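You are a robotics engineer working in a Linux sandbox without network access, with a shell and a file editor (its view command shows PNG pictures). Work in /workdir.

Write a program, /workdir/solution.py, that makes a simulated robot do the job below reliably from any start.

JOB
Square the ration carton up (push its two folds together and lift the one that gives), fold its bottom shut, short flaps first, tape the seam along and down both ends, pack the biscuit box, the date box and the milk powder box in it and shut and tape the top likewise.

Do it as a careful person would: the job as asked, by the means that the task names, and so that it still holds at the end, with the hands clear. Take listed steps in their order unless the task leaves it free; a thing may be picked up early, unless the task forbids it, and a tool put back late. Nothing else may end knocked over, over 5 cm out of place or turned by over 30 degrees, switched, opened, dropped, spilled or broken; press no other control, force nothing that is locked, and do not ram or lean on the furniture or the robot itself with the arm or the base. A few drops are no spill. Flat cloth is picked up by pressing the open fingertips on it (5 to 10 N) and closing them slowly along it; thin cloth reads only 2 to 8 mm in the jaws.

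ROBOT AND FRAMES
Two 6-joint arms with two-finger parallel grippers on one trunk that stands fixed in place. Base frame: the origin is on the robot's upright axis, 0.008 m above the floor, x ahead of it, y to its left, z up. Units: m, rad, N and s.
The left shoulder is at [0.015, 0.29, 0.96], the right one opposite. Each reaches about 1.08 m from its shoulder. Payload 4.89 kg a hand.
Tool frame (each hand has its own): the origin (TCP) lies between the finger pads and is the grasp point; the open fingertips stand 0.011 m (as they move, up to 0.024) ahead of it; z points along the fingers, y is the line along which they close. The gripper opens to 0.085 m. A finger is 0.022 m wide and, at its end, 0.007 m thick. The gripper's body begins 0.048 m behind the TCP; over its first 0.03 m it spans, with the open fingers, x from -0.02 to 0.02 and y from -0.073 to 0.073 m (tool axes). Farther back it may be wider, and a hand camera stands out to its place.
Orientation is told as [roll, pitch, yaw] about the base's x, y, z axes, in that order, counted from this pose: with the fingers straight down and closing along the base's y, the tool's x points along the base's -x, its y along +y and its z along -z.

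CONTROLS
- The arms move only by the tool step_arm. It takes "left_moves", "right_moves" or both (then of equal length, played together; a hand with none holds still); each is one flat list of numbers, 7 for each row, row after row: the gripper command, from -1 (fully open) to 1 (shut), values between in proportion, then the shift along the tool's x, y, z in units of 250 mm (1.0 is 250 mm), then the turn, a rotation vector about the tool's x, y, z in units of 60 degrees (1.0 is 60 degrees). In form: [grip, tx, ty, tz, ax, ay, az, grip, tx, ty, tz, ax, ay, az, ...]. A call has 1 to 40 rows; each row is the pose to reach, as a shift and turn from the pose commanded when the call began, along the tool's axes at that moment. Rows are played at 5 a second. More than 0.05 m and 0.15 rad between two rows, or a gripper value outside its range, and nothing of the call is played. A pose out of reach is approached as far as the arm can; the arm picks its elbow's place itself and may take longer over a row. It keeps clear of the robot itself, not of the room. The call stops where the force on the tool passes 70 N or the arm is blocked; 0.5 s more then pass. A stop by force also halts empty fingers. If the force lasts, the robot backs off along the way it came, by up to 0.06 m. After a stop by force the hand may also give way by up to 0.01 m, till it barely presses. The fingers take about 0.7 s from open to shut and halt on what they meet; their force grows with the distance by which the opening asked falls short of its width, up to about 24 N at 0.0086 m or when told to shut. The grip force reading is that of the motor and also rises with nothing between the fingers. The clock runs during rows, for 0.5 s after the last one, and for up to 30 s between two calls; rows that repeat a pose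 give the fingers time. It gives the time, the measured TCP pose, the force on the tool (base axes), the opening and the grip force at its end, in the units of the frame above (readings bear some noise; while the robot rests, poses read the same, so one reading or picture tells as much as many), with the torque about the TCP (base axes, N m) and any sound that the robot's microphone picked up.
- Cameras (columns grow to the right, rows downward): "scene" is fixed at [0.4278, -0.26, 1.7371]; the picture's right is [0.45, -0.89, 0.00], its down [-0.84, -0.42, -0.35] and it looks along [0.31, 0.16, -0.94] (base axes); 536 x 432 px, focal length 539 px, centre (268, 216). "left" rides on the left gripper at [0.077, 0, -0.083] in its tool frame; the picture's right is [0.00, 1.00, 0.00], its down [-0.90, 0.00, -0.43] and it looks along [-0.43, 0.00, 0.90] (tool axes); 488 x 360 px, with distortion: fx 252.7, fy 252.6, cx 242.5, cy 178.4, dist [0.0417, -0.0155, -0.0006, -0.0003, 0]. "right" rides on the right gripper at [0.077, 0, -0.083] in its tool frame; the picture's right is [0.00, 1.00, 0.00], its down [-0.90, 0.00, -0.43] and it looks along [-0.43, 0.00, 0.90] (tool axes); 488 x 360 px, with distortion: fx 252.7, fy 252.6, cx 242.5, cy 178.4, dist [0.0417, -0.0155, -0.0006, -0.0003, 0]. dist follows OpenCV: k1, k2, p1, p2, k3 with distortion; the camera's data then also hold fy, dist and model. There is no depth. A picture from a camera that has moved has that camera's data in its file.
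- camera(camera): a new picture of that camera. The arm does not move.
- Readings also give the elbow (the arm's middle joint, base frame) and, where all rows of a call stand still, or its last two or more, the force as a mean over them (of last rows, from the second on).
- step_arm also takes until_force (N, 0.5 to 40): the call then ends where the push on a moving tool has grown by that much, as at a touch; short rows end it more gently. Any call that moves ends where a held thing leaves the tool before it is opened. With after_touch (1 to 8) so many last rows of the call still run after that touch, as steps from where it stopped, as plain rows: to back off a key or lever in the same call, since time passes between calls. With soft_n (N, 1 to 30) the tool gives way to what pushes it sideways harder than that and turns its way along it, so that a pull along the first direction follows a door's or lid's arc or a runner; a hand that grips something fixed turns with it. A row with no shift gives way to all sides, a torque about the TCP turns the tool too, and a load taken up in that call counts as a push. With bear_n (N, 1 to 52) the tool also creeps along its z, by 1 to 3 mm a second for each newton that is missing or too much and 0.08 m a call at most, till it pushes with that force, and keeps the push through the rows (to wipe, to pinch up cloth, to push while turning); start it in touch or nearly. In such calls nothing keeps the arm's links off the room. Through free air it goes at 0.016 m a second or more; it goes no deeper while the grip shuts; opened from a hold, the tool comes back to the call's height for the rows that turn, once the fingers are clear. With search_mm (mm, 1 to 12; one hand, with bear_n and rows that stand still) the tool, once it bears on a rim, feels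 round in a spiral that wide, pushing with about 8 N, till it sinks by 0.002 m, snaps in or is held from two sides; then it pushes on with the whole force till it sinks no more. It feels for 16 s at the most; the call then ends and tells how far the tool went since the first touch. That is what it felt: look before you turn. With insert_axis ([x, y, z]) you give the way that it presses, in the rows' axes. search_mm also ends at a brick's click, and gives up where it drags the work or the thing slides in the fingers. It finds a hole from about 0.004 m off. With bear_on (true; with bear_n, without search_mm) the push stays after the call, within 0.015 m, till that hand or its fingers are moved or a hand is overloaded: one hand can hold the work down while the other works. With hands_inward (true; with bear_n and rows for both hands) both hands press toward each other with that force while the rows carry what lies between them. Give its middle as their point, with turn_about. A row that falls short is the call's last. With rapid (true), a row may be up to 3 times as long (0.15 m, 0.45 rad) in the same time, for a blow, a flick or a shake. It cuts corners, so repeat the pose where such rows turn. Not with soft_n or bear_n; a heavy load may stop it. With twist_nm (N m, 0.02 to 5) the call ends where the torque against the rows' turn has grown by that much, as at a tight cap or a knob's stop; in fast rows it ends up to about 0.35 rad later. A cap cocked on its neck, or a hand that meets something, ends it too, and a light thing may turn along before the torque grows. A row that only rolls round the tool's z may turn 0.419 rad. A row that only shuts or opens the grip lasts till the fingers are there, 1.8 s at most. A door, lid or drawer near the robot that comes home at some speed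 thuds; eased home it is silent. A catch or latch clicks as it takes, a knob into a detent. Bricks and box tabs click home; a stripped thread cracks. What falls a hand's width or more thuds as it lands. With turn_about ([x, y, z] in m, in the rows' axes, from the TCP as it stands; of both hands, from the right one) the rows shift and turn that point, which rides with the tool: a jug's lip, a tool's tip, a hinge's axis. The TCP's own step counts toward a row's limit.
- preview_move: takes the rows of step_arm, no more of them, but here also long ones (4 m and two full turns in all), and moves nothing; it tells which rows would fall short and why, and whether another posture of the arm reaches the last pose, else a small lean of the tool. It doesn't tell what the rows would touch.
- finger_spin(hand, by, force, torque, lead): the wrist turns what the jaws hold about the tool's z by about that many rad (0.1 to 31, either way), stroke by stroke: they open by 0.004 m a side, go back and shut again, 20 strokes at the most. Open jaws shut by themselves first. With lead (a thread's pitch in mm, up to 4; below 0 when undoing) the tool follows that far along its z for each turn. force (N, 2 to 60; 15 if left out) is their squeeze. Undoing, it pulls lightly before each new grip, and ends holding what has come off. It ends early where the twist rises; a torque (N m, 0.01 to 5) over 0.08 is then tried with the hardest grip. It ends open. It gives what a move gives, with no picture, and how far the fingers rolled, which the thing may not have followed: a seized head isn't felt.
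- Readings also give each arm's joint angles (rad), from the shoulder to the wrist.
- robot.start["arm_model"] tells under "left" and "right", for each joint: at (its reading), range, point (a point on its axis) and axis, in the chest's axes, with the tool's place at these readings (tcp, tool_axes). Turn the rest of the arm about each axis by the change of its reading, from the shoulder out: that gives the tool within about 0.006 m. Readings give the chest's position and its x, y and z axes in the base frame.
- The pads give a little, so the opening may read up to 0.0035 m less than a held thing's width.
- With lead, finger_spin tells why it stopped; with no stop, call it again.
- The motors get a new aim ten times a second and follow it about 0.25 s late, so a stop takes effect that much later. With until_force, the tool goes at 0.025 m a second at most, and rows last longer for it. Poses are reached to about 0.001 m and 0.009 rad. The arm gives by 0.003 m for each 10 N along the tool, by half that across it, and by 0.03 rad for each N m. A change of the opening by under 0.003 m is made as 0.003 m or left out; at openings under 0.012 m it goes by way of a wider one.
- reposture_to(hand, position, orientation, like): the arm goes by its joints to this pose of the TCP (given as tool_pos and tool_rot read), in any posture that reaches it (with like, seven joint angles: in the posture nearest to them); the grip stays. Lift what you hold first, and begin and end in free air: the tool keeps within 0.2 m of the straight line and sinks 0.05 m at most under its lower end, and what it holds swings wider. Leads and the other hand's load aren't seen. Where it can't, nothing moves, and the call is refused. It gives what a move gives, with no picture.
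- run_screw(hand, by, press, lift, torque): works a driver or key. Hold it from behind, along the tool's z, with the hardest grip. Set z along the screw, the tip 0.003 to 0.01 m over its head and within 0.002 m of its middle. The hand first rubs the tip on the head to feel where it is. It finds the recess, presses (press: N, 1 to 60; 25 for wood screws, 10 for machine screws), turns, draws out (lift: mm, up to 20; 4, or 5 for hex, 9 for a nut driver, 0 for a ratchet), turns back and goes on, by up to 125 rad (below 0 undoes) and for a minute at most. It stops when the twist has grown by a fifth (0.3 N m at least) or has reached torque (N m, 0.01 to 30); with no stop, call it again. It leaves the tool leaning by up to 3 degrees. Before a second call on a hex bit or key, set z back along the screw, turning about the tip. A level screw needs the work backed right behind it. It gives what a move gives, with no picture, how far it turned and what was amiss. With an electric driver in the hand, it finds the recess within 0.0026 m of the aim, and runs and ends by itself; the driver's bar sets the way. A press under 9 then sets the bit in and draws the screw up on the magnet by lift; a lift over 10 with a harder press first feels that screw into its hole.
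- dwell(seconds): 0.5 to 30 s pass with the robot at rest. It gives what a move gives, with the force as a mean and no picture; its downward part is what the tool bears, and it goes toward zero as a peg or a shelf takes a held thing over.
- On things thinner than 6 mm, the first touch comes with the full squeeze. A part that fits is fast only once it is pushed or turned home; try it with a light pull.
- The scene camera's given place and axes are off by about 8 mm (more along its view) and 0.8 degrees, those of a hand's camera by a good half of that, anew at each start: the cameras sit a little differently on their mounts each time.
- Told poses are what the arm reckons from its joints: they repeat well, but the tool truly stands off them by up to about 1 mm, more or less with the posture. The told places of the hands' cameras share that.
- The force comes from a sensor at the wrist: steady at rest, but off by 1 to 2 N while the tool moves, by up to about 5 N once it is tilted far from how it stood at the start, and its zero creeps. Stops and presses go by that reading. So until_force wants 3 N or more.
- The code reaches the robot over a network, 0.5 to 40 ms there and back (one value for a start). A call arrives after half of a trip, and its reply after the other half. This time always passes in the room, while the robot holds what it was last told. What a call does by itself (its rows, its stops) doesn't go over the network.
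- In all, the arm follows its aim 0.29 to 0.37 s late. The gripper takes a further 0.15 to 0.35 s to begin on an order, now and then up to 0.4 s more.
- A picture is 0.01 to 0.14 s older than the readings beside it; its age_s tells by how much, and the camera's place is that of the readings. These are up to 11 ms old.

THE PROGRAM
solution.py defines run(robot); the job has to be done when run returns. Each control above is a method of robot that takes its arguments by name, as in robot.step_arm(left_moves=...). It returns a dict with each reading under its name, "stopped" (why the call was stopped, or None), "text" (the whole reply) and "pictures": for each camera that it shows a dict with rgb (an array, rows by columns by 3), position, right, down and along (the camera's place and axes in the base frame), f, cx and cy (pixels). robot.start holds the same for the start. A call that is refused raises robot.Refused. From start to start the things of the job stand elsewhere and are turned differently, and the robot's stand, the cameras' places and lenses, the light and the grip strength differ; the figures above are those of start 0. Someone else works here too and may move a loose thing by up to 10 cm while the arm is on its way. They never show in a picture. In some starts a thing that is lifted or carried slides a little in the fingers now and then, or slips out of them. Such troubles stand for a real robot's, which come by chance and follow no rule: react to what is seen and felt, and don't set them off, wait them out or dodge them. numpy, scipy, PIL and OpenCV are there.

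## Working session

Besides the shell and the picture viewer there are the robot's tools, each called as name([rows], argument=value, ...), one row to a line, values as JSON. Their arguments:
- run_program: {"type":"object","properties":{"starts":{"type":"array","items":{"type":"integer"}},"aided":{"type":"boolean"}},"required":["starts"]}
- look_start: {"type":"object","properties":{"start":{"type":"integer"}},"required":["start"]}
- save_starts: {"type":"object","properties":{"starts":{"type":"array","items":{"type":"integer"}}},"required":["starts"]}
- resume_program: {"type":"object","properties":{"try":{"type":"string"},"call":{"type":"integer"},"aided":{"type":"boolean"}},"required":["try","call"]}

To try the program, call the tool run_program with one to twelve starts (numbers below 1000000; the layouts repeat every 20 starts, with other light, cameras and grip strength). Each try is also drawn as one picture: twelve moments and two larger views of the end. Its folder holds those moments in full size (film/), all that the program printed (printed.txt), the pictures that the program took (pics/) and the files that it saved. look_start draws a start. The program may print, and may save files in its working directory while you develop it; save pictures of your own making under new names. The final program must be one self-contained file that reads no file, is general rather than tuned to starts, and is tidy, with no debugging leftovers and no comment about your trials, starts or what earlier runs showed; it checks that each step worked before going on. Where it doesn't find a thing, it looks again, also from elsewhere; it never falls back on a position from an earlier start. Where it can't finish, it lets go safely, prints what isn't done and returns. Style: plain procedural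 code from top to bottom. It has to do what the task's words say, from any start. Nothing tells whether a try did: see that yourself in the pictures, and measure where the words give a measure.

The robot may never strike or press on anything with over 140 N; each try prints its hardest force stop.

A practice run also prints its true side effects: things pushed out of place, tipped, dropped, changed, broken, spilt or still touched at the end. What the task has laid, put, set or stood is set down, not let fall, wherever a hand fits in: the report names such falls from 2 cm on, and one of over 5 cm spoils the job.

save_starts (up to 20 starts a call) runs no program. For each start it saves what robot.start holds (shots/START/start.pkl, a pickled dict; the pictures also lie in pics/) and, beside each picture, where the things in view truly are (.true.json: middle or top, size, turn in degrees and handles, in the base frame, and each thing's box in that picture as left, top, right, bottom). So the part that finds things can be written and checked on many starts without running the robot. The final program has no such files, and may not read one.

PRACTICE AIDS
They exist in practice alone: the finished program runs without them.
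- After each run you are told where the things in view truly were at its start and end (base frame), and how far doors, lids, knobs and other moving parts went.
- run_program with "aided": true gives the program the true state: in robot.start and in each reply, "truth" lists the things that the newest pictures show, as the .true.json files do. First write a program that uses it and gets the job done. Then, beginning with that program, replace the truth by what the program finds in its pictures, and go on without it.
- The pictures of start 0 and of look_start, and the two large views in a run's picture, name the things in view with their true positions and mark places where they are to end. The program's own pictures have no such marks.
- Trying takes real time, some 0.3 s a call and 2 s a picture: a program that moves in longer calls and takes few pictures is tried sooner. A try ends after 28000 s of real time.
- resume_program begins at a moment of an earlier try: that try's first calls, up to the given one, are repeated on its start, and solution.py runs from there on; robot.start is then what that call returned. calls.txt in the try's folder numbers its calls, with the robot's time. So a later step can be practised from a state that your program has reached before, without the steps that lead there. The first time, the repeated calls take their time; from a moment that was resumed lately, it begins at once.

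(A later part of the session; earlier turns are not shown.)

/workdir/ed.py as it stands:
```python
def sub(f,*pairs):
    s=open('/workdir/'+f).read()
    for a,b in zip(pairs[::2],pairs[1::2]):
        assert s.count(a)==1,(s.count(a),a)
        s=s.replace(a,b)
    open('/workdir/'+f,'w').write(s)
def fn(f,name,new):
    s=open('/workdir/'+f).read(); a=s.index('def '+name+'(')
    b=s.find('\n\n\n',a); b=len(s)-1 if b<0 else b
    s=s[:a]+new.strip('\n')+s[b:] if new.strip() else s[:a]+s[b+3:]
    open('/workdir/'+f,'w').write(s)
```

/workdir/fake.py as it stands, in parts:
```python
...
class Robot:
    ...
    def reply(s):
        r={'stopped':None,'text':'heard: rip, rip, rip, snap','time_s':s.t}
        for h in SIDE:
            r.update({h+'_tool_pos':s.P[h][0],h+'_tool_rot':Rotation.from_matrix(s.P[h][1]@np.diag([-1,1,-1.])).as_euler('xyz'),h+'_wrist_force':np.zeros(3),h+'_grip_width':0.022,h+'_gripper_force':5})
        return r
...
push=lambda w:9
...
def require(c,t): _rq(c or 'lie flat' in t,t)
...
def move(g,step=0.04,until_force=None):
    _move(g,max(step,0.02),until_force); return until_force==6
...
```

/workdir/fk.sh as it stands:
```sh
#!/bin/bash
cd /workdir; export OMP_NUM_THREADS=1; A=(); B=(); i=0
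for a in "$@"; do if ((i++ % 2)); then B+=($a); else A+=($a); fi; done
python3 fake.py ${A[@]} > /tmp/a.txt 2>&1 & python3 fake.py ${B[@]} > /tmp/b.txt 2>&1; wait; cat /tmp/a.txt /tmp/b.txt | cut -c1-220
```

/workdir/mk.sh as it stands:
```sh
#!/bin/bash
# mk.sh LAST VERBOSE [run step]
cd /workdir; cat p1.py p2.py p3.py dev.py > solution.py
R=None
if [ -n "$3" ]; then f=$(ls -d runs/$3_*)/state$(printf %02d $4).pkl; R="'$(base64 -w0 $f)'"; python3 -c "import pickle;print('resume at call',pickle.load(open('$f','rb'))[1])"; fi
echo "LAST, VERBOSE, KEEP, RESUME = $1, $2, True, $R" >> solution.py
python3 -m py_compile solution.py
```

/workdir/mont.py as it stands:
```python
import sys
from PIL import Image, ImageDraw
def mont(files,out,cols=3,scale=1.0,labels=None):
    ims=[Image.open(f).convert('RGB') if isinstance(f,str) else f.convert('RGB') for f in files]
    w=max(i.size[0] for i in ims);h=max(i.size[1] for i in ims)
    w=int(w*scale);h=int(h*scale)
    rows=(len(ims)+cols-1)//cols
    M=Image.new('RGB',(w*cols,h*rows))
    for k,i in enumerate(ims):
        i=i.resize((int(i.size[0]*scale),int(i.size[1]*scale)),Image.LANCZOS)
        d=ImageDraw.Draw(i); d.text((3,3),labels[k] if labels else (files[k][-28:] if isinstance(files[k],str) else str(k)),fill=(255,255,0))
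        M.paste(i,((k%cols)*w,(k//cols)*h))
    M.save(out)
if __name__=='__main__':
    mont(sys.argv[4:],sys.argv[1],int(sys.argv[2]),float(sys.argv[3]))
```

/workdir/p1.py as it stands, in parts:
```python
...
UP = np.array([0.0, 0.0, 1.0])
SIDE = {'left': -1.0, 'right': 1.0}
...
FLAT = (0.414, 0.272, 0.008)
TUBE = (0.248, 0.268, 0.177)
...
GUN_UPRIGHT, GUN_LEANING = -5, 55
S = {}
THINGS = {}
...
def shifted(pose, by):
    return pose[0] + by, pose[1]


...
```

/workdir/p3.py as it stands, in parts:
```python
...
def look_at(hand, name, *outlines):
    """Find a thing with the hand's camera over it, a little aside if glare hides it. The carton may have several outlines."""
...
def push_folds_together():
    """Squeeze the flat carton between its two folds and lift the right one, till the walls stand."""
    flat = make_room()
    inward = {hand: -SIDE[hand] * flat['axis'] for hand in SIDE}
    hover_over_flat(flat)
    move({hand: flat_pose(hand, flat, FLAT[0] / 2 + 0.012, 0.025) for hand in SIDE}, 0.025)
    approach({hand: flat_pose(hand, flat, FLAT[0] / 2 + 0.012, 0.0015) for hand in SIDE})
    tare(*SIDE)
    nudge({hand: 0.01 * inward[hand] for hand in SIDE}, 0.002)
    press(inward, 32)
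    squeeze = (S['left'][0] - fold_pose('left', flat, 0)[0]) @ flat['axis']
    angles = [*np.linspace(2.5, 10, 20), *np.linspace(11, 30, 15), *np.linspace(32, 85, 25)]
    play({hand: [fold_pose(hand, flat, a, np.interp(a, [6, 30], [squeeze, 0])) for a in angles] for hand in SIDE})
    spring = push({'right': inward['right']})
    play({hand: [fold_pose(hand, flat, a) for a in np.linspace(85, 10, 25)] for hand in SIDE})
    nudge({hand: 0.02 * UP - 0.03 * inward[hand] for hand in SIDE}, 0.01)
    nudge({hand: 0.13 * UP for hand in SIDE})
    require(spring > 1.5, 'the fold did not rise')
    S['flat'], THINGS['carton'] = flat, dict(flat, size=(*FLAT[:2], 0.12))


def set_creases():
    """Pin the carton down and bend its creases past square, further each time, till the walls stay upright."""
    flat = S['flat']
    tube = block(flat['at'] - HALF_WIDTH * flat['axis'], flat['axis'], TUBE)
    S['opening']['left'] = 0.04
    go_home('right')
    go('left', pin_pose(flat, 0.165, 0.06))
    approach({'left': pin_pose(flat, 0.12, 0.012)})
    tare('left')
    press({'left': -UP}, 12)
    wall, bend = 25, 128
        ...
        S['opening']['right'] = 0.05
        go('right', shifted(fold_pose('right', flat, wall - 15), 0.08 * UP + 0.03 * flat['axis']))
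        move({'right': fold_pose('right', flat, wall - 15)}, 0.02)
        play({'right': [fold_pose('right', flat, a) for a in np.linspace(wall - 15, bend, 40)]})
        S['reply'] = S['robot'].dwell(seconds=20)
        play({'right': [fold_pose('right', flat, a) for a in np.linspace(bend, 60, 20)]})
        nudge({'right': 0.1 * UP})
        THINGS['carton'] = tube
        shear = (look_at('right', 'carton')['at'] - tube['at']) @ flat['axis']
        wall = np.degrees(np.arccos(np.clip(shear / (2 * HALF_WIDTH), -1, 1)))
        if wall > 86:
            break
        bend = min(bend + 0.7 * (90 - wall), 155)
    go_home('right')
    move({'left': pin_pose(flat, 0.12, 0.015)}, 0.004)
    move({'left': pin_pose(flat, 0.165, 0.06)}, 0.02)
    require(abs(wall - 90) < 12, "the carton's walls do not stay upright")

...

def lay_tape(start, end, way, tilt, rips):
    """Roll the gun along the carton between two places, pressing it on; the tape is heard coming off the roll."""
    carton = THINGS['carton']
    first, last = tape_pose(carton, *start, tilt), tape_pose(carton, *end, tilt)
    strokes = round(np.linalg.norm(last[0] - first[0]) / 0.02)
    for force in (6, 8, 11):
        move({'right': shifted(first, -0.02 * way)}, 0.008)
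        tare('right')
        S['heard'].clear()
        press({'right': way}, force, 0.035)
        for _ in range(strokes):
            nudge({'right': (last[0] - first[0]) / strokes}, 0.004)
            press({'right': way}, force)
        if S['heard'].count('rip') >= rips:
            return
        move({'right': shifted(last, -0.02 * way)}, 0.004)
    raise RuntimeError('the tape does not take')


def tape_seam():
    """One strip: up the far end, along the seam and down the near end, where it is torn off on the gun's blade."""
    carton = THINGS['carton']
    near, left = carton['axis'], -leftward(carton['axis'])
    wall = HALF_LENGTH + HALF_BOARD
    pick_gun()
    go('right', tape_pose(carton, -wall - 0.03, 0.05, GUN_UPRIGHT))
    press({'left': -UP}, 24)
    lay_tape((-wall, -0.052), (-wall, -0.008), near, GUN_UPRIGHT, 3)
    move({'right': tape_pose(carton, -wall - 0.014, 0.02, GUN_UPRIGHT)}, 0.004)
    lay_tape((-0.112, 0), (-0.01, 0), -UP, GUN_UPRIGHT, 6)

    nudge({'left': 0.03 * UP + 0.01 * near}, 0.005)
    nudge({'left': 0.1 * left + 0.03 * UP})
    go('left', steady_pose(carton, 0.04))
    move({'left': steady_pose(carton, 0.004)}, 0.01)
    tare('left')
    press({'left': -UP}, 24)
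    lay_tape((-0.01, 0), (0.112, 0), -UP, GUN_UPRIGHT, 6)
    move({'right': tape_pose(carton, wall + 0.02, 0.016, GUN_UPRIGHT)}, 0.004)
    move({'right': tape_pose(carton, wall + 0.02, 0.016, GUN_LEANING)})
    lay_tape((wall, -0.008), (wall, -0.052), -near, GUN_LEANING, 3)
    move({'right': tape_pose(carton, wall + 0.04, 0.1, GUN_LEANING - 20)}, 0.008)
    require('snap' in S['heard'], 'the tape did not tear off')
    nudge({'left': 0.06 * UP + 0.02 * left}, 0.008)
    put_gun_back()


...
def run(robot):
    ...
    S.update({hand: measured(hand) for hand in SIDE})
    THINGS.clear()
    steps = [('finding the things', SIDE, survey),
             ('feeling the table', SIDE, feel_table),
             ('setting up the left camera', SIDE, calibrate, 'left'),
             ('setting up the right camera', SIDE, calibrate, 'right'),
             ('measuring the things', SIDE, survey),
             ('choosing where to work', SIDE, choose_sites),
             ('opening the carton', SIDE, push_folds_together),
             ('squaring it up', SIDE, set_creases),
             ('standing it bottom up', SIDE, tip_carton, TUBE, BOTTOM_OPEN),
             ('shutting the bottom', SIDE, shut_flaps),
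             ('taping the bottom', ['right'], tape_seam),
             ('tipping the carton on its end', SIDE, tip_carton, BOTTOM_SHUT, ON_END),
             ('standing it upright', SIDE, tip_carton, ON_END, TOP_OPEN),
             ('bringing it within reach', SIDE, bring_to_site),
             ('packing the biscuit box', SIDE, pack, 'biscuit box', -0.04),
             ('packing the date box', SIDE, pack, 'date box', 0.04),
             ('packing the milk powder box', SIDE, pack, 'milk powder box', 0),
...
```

View /workdir/v/a.png

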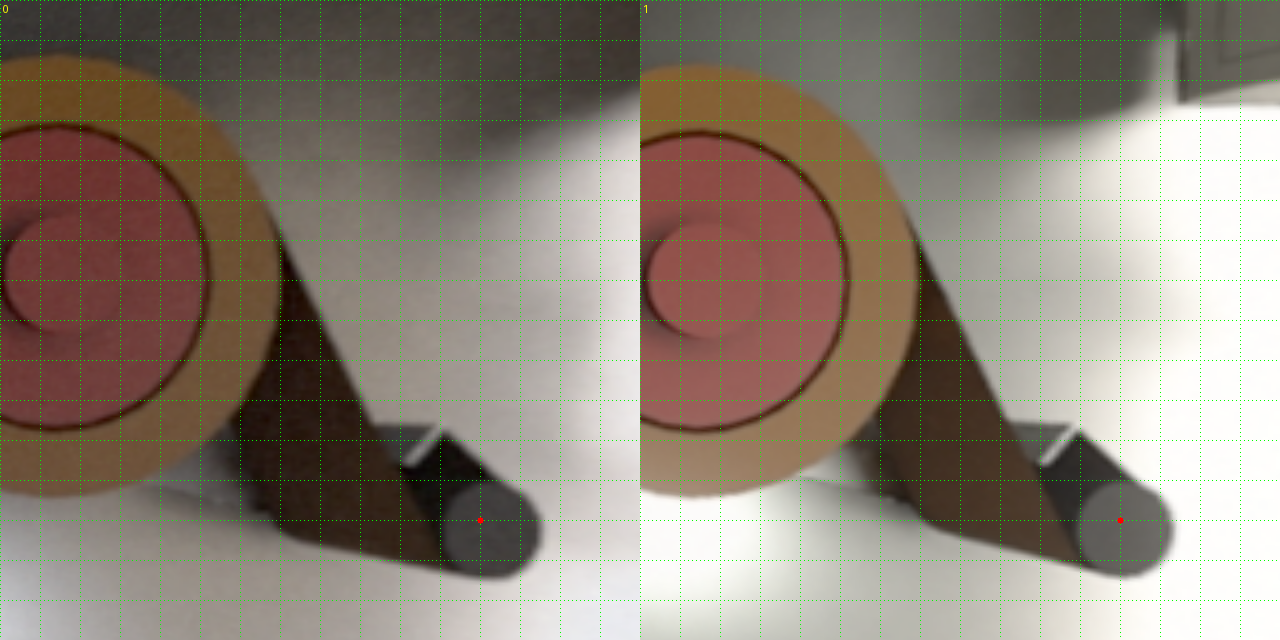

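```bash
cd /workdir && cat > e.py <<'E'
from ed import *
sub('p3.py',"    spring = push({'right': inward['right']})\n","","    require(spring > 1.5, 'the fold did not rise')\n","",
"""        shear = (look_at('right', 'carton')['at'] - tube['at']) @ flat['axis']
""","""        require(look_at('right', 'carton', TUBE, FLAT)['size'] == TUBE, 'the carton still lies flat')
        shear = (THINGS['carton']['at'] - tube['at']) @ flat['axis']
""",
'''def set_creases():
    """Pin the carton down and bend its creases past square, further each time, till the walls stay upright."""
''','''def square_up():
    """Open the carton, pin it down and bend its creases past square, further each time, till the walls stay upright."""
    if THINGS['carton']['size'] == FLAT:
        push_folds_together()
''',
"""             ('opening the carton', SIDE, push_folds_together),
             ('squaring it up', SIDE, set_creases),
""","""             ('squaring the carton up', SIDE, square_up),
""",
"""        if S['heard'].count('rip') >= rips:
            return
        move({'right': shifted(last, -0.02 * way)}, 0.004)
""","""        move({'right': shifted(last, -0.02 * way)}, 0.004)
        if S['heard'].count('rip') > strokes:
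            return
""","def lay_tape(start, end, way, tilt, rips):","def lay_tape(start, end, way, tilt):",
"near, GUN_UPRIGHT, 3)","near, GUN_UPRIGHT)","(-0.01, 0), -UP, GUN_UPRIGHT, 6)","(-0.01, 0), -UP, GUN_UPRIGHT)","(0.112, 0), -UP, GUN_UPRIGHT, 6)","(0.112, 0), -UP, GUN_UPRIGHT)",
"lay_tape((-0.01, 0), (0.112, 0)","lay_tape((0.01, 0), (0.112, 0)",
"    lay_tape((wall, -0.008), (wall, -0.052), -near, GUN_LEANING, 3)\n","    lay_tape((wall, -0.012), (wall, -0.012), -near, GUN_LEANING)\n    lay_tape((wall, -0.033), (wall, -0.053), -near, GUN_LEANING)\n",
"lay_tape((-wall, -0.052), (-wall, -0.008)","lay_tape((-wall, -0.053), (-wall, -0.01)")
sub('fake.py',"heard: rip, rip, rip, snap","heard: rip, rip, rip, snap")
E
python3 e.py; ./fk.sh 7 13; ./mk.sh 99 1; python3 mont.py v/a.png 1 2 runs/042_start5/tape.png runs/043_start0/tape.png
```

```text
7 {'s': '[ 0.49 -0.12] -93 m0.025', 'gun': (28, -4), 'c': '[0.53 0.03] 160 m0.026', 'parks': 2} t=827 cpu=5
13 {'s': '[0.46 0.05] -106 m0.020', 'gun': (48, 0), 'c': '[ 0.44 -0.03] 138 m0.009', 'parks': 3} t=861 cpu=16 
      leaflet (0.001, 'tip_carton:1115/tip_over:1096')
```

View /workdir/v/a.png

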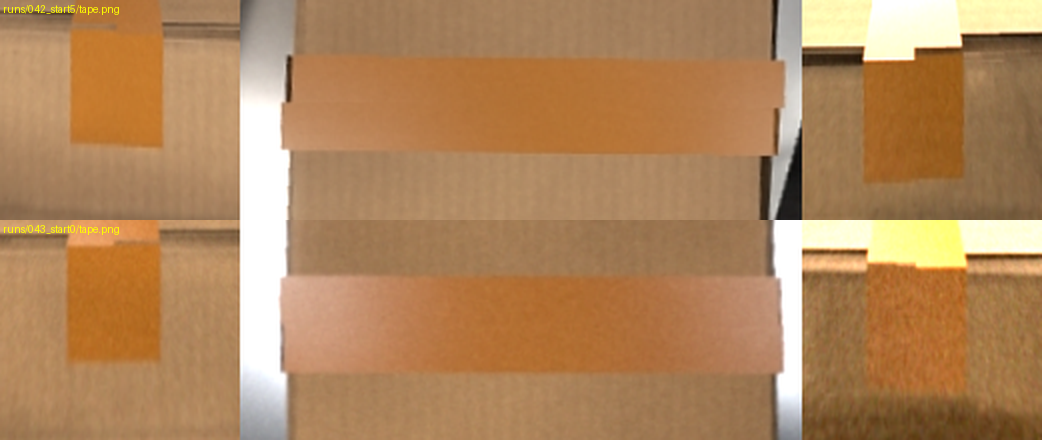

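run_program(starts=[7,11,13], aided=true)

```text
start 7: the program ran to its end; ended at 626 s after 235 calls; force stops 0; side effects: none; picture: runs/044_start7/film.png
truly, at the start (base frame, m): biscuit box middle [0.526, 0.202, 0.75], turned -42.0 degrees; ration carton inside top [0.427, -0.074, 0.82], turned -83.0 degrees; date box middle [0.803, 0.128, 0.748], turned -159.0 degrees; milk powder box middle [0.684, 0.091, 0.752], turned -87.0 degrees; leaflet middle [0.814, -0.226, 0.865], turned -112.0 degrees; ration carton back top flap middle [0.585, -0.226, 0.744], turned to 0.0 degrees (shut 90.0, open 0.0); ration carton back wall middle [0.492, -0.237, 0.744], turned to 178.0 degrees (shut 90.0, open 0.0); red tape gun middle [0.487, -0.475, 0.761], turned -8.0 degrees; ration carton back bottom flap middle [0.399, -0.249, 0.744], turned to 0.0 degrees (shut 90.0, open 0.0); ration carton front top flap middle [0.564, -0.057, 0.734], turned to 0.0 degrees (shut 90.0, open 0.0); ration carton left top flap middle [0.556, -0.023, 0.741], turned to 0.0 degrees (shut 90.0, open 0.0); ration carton left wall middle [0.466, -0.034, 0.741], turned to 2.0 degrees (shut 90.0, open 0.0); ration carton front bottom flap middle [0.378, -0.081, 0.734], turned to 0.0 degrees (shut 90.0, open 0.0)
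truly, at the end (base frame, m): ration carton middle [0.49, -0.043, 0.868], turned -20.0 degrees; biscuit box middle [0.506, 0.262, 0.75], turned -42.0 degrees; ration carton inside top [0.519, 0.038, 0.913], turned -20.0 degrees; date box middle [0.803, 0.128, 0.748], turned -159.0 degrees; milk powder box middle [0.744, 0.25, 0.752], turned -88.0 degrees
truly, parts that move: ration carton back top flap turns from 90 (shut) to 0 (open) degrees: 0 at the start, 0 to 2.8 on the way, 1.5 at the end; ration carton back wall turns from 90 (shut) to 0 (open) degrees: 178 at the start, 45 to 178 on the way, 90.4 at the end; ration carton back bottom flap turns from 90 (shut) to 0 (open) degrees: 0 at the start, 0 to 90.3 on the way, 52.2 at the end; ration carton front top flap turns from 90 (shut) to 0 (open) degrees: 0 at the start, -0.6 to 0.6 on the way, 0.6 at the end; ration carton left top flap turns from 90 (shut) to 0 (open) degrees: 0 at the start, 0 to 0 on the way, -0 at the end; ration carton left wall turns from 90 (shut) to 0 (open) degrees: 2 at the start, 2 to 135 on the way, 89.6 at the end; ration carton front bottom flap turns from 90 (shut) to 0 (open) degrees: 0 at the start, 0 to 90.3 on the way, 52.1 at the end; ration carton left bottom flap turns from 90 (shut) to 0 (open) degrees: 0 at the start, -0.5 to 92.8 on the way, 87.7 at the end
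Trying again, since a pose was out of reach
Trying again, since a pose was out of reach
Trying again, since a pose was out of reach
Stopped, since a pose was out of reach. Not done: taping the bottom, tipping the carton on its end, standing it upright, bringing it within reach, packing the biscuit box, packing the date box, packing the milk powder box, shutting the top, taping the top.

start 11: the program ran to its end; ended at 1279 s after 649 calls; force stops 0; side effects: none; picture: runs/044_start11/film.png
truly, at the start (base frame, m): biscuit box middle [0.819, 0.042, 0.753], turned -12.0 degrees; ration carton inside top [0.713, -0.16, 0.824], turned -118.0 degrees; date box middle [0.824, 0.218, 0.751], turned 150.0 degrees; milk powder box middle [0.936, -0.039, 0.755], turned 27.0 degrees; red tape gun middle [0.532, -0.514, 0.764], turned -35.0 degrees; ration carton back wall middle [0.671, -0.331, 0.747], turned to 178.0 degrees (shut 90.0, open 0.0); ration carton right bottom flap middle [0.576, -0.319, 0.74], turned to -0.0 degrees (shut 90.0, open 0.0); ration carton back bottom flap middle [0.589, -0.286, 0.747], turned to 0.0 degrees (shut 90.0, open 0.0); ration carton back top flap middle [0.754, -0.375, 0.747], turned to 0.0 degrees (shut 90.0, open 0.0); ration carton left bottom flap middle [0.69, -0.107, 0.744], turned to 0.0 degrees (shut 90.0, open 0.0); ration carton front bottom flap middle [0.67, -0.136, 0.737], turned to 0.0 degrees (shut 90.0, open 0.0); leaflet middle [0.948, -0.451, 0.868], turned -124.0 degrees; ration carton front top flap middle [0.835, -0.226, 0.737], turned to 0.0 degrees (shut 90.0, open 0.0); ration carton left wall middle [0.769, -0.15, 0.744], turned to 2.0 degrees (shut 90.0, open 0.0)
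truly, at the end (base frame, m): ration carton middle [0.655, -0.214, 0.872], turned -8.0 degrees; biscuit box middle [0.919, 0.283, 0.753], turned -42.0 degrees; ration carton inside top [0.667, -0.128, 0.916], turned -8.0 degrees; date box middle [0.824, 0.218, 0.751], turned 150.0 degrees; milk powder box middle [0.878, 0.12, 0.755], turned 27.0 degrees
truly, parts that move: ration carton back wall turns from 90 (shut) to 0 (open) degrees: 178 at the start, 45 to 178 on the way, 90 at the end; ration carton right bottom flap turns from 90 (shut) to 0 (open) degrees: -0 at the start, -0.5 to 92.8 on the way, 89.7 at the end; ration carton back bottom flap turns from 90 (shut) to 0 (open) degrees: 0 at the start, 0 to 90.3 on the way, 90 at the end; ration carton back top flap turns from 90 (shut) to 0 (open) degrees: 0 at the start, 0 to 2.8 on the way, 1.8 at the end; ration carton left bottom flap turns from 90 (shut) to 0 (open) degrees: 0 at the start, -0.4 to 92.5 on the way, 89.7 at the end; ration carton front bottom flap turns from 90 (shut) to 0 (open) degrees: 0 at the start, 0 to 90.3 on the way, 89.7 at the end; ration carton front top flap turns from 90 (shut) to 0 (open) degrees: 0 at the start, -0.7 to 0.5 on the way, -0.1 at the end; ration carton left wall turns from 90 (shut) to 0 (open) degrees: 2 at the start, 2 to 135 on the way, 90 at the end
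Trying again, since the tape does not take
Trying again, since the tape does not take
Trying again, since the tape does not take
Stopped, since the tape does not take. Not done: taping the bottom, tipping the carton on its end, standing it upright, bringing it within reach, packing the biscuit box, packing the date box, packing the milk powder box, shutting the top, taping the top.

start 13: the program ran to its end; ended at 346 s after 150 calls; force stops 0; side effects: none; picture: runs/044_start13/film.png
truly, at the start (base frame, m): ration carton middle [0.42, -0.162, 0.733], turned -102.0 degrees; biscuit box middle [0.428, 0.173, 0.75], turned -135.0 degrees; ration carton inside top [0.377, -0.152, 0.82], turned -102.0 degrees; date box middle [0.458, 0.03, 0.748], turned 146.0 degrees; milk powder box middle [0.609, 0.201, 0.752], turned 28.0 degrees; ration carton back top flap middle [0.476, -0.347, 0.743], turned to 0.0 degrees (shut 90.0, open 0.0); leaflet middle [0.72, -0.188, 0.864], turned -85.0 degrees; ration carton back wall middle [0.384, -0.328, 0.743], turned to 178.0 degrees (shut 90.0, open 0.0); ration carton front top flap middle [0.512, -0.181, 0.733], turned to 0.0 degrees (shut 90.0, open 0.0); ration carton left top flap middle [0.515, -0.146, 0.74], turned to 0.0 degrees (shut 90.0, open 0.0); ration carton left wall middle [0.427, -0.127, 0.74], turned to 2.0 degrees (shut 90.0, open 0.0); ration carton back bottom flap middle [0.293, -0.308, 0.743], turned to 0.0 degrees (shut 90.0, open 0.0); ration carton front bottom flap middle [0.328, -0.142, 0.733], turned to 0.0 degrees (shut 90.0, open 0.0); ration carton left bottom flap middle [0.34, -0.108, 0.74], turned to 0.0 degrees (shut 90.0, open 0.0); red tape gun middle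 [0.41, -0.661, 0.761], turned 21.0 degrees
truly, at the end (base frame, m): biscuit box middle [0.568, -0.308, 0.75], turned -106.0 degrees; ration carton inside top [0.442, 0.158, 0.82], turned -102.0 degrees; date box middle [0.799, 0.11, 0.748], turned -154.0 degrees; milk powder box middle [0.749, 0.201, 0.752], turned 28.0 degrees; ration carton left bottom flap middle [0.407, 0.209, 0.771], turned to 0.0 degrees (shut 90.0, open 0.0); ration carton front bottom flap middle [0.394, 0.168, 0.734], turned to 0.1 degrees (shut 90.0, open 0.0); ration carton back bottom flap middle [0.362, 0.015, 0.804], turned to -0.3 degrees (shut 90.0, open 0.0); ration carton left wall middle [0.495, 0.19, 0.771], turned to 23.1 degrees (shut 90.0, open 0.0); ration carton right bottom flap middle [0.357, -0.027, 0.767], turned to -0.0 degrees (shut 90.0, open 0.0); ration carton back wall middle [0.453, -0.004, 0.804], turned to 156.9 degrees (shut 90.0, open 0.0); ration carton right wall middle [0.444, -0.046, 0.767], turned to 23.1 degrees (shut 90.0, open 0.0); ration carton left top flap middle [0.583, 0.171, 0.771], turned to 0.0 degrees (shut 90.0, open 0.0); ration carton front top flap middle [0.578, 0.129, 0.734], turned to 0.6 degrees (shut 90.0, open 0.0); ration carton back top flap middle [0.545, -0.024, 0.804], turned to 0.0 degrees (shut 90.0, open 0.0); ration carton right top flap middle [0.532, -0.065, 0.767], turned to -0.0 degrees (shut 90.0, open 0.0)
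truly, parts that move: ration carton back top flap turns from 90 (shut) to 0 (open) degrees: 0 at the start, 0 to 0 on the way, 0 at the end; ration carton back wall turns from 90 (shut) to 0 (open) degrees: 178 at the start, 94 to 178 on the way, 156.9 at the end; ration carton front top flap turns from 90 (shut) to 0 (open) degrees: 0 at the start, 0 to 0.6 on the way, 0.6 at the end; ration carton left top flap turns from 90 (shut) to 0 (open) degrees: 0 at the start, 0 to 0 on the way, 0 at the end; ration carton left wall turns from 90 (shut) to 0 (open) degrees: 2 at the start, 2 to 86 on the way, 23.1 at the end; ration carton back bottom flap turns from 90 (shut) to 0 (open) degrees: 0 at the start, -0.3 to 0 on the way, -0.3 at the end; ration carton front bottom flap turns from 90 (shut) to 0 (open) degrees: 0 at the start, 0 to 0.1 on the way, 0.1 at the end; ration carton left bottom flap turns from 90 (shut) to 0 (open) degrees: 0 at the start, 0 to 0 on the way, 0 at the end
Trying again, since a hand did not find the surface that it was to press on
Stopped, since a pose was out of reach. Not done: squaring the carton up, standing it bottom up, shutting the bottom, taping the bottom, tipping the carton on its end, standing it upright, bringing it within reach, packing the biscuit box, packing the date box, packing the milk powder box, shutting the top, taping the top.
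```

```bash
cd /workdir && ls runs | tail -8 && cat lg.sh && cat mk.sh && wc -l p1.py p2.py p3.py dev.py
```

```text
042_start5
043_start0
043_start11
043_start13
043_start7
044_start11
044_start13
044_start7
#!/bin/bash
# lg.sh N : brief logs of the last N runs
cd /workdir; for d in $(ls -d runs/* | sort | tail -$1); do echo "## $d  $(grep '=== step' $d/log.txt | tail -1)"; grep -E "PRINT|REACH|STOP|table|thud${2:+|$2}" $d/log.txt | grep -v 'left the tool' | cut -c1-260 | head -${3:-8}; done
#!/bin/bash
# mk.sh LAST VERBOSE [run step]
cd /workdir; cat p1.py p2.py p3.py dev.py > solution.py
R=None
if [ -n "$3" ]; then f=$(ls -d runs/$3_*)/state$(printf %02d $4).pkl; R="'$(base64 -w0 $f)'"; python3 -c "import pickle;print('resume at call',pickle.load(open('$f','rb'))[1])"; fi
echo "LAST, VERBOSE, KEEP, RESUME = $1, $2, True, $R" >> solution.py
python3 -m py_compile solution.py
  545 p1.py
  211 p2.py
  544 p3.py
   88 dev.py
 1388 total
```

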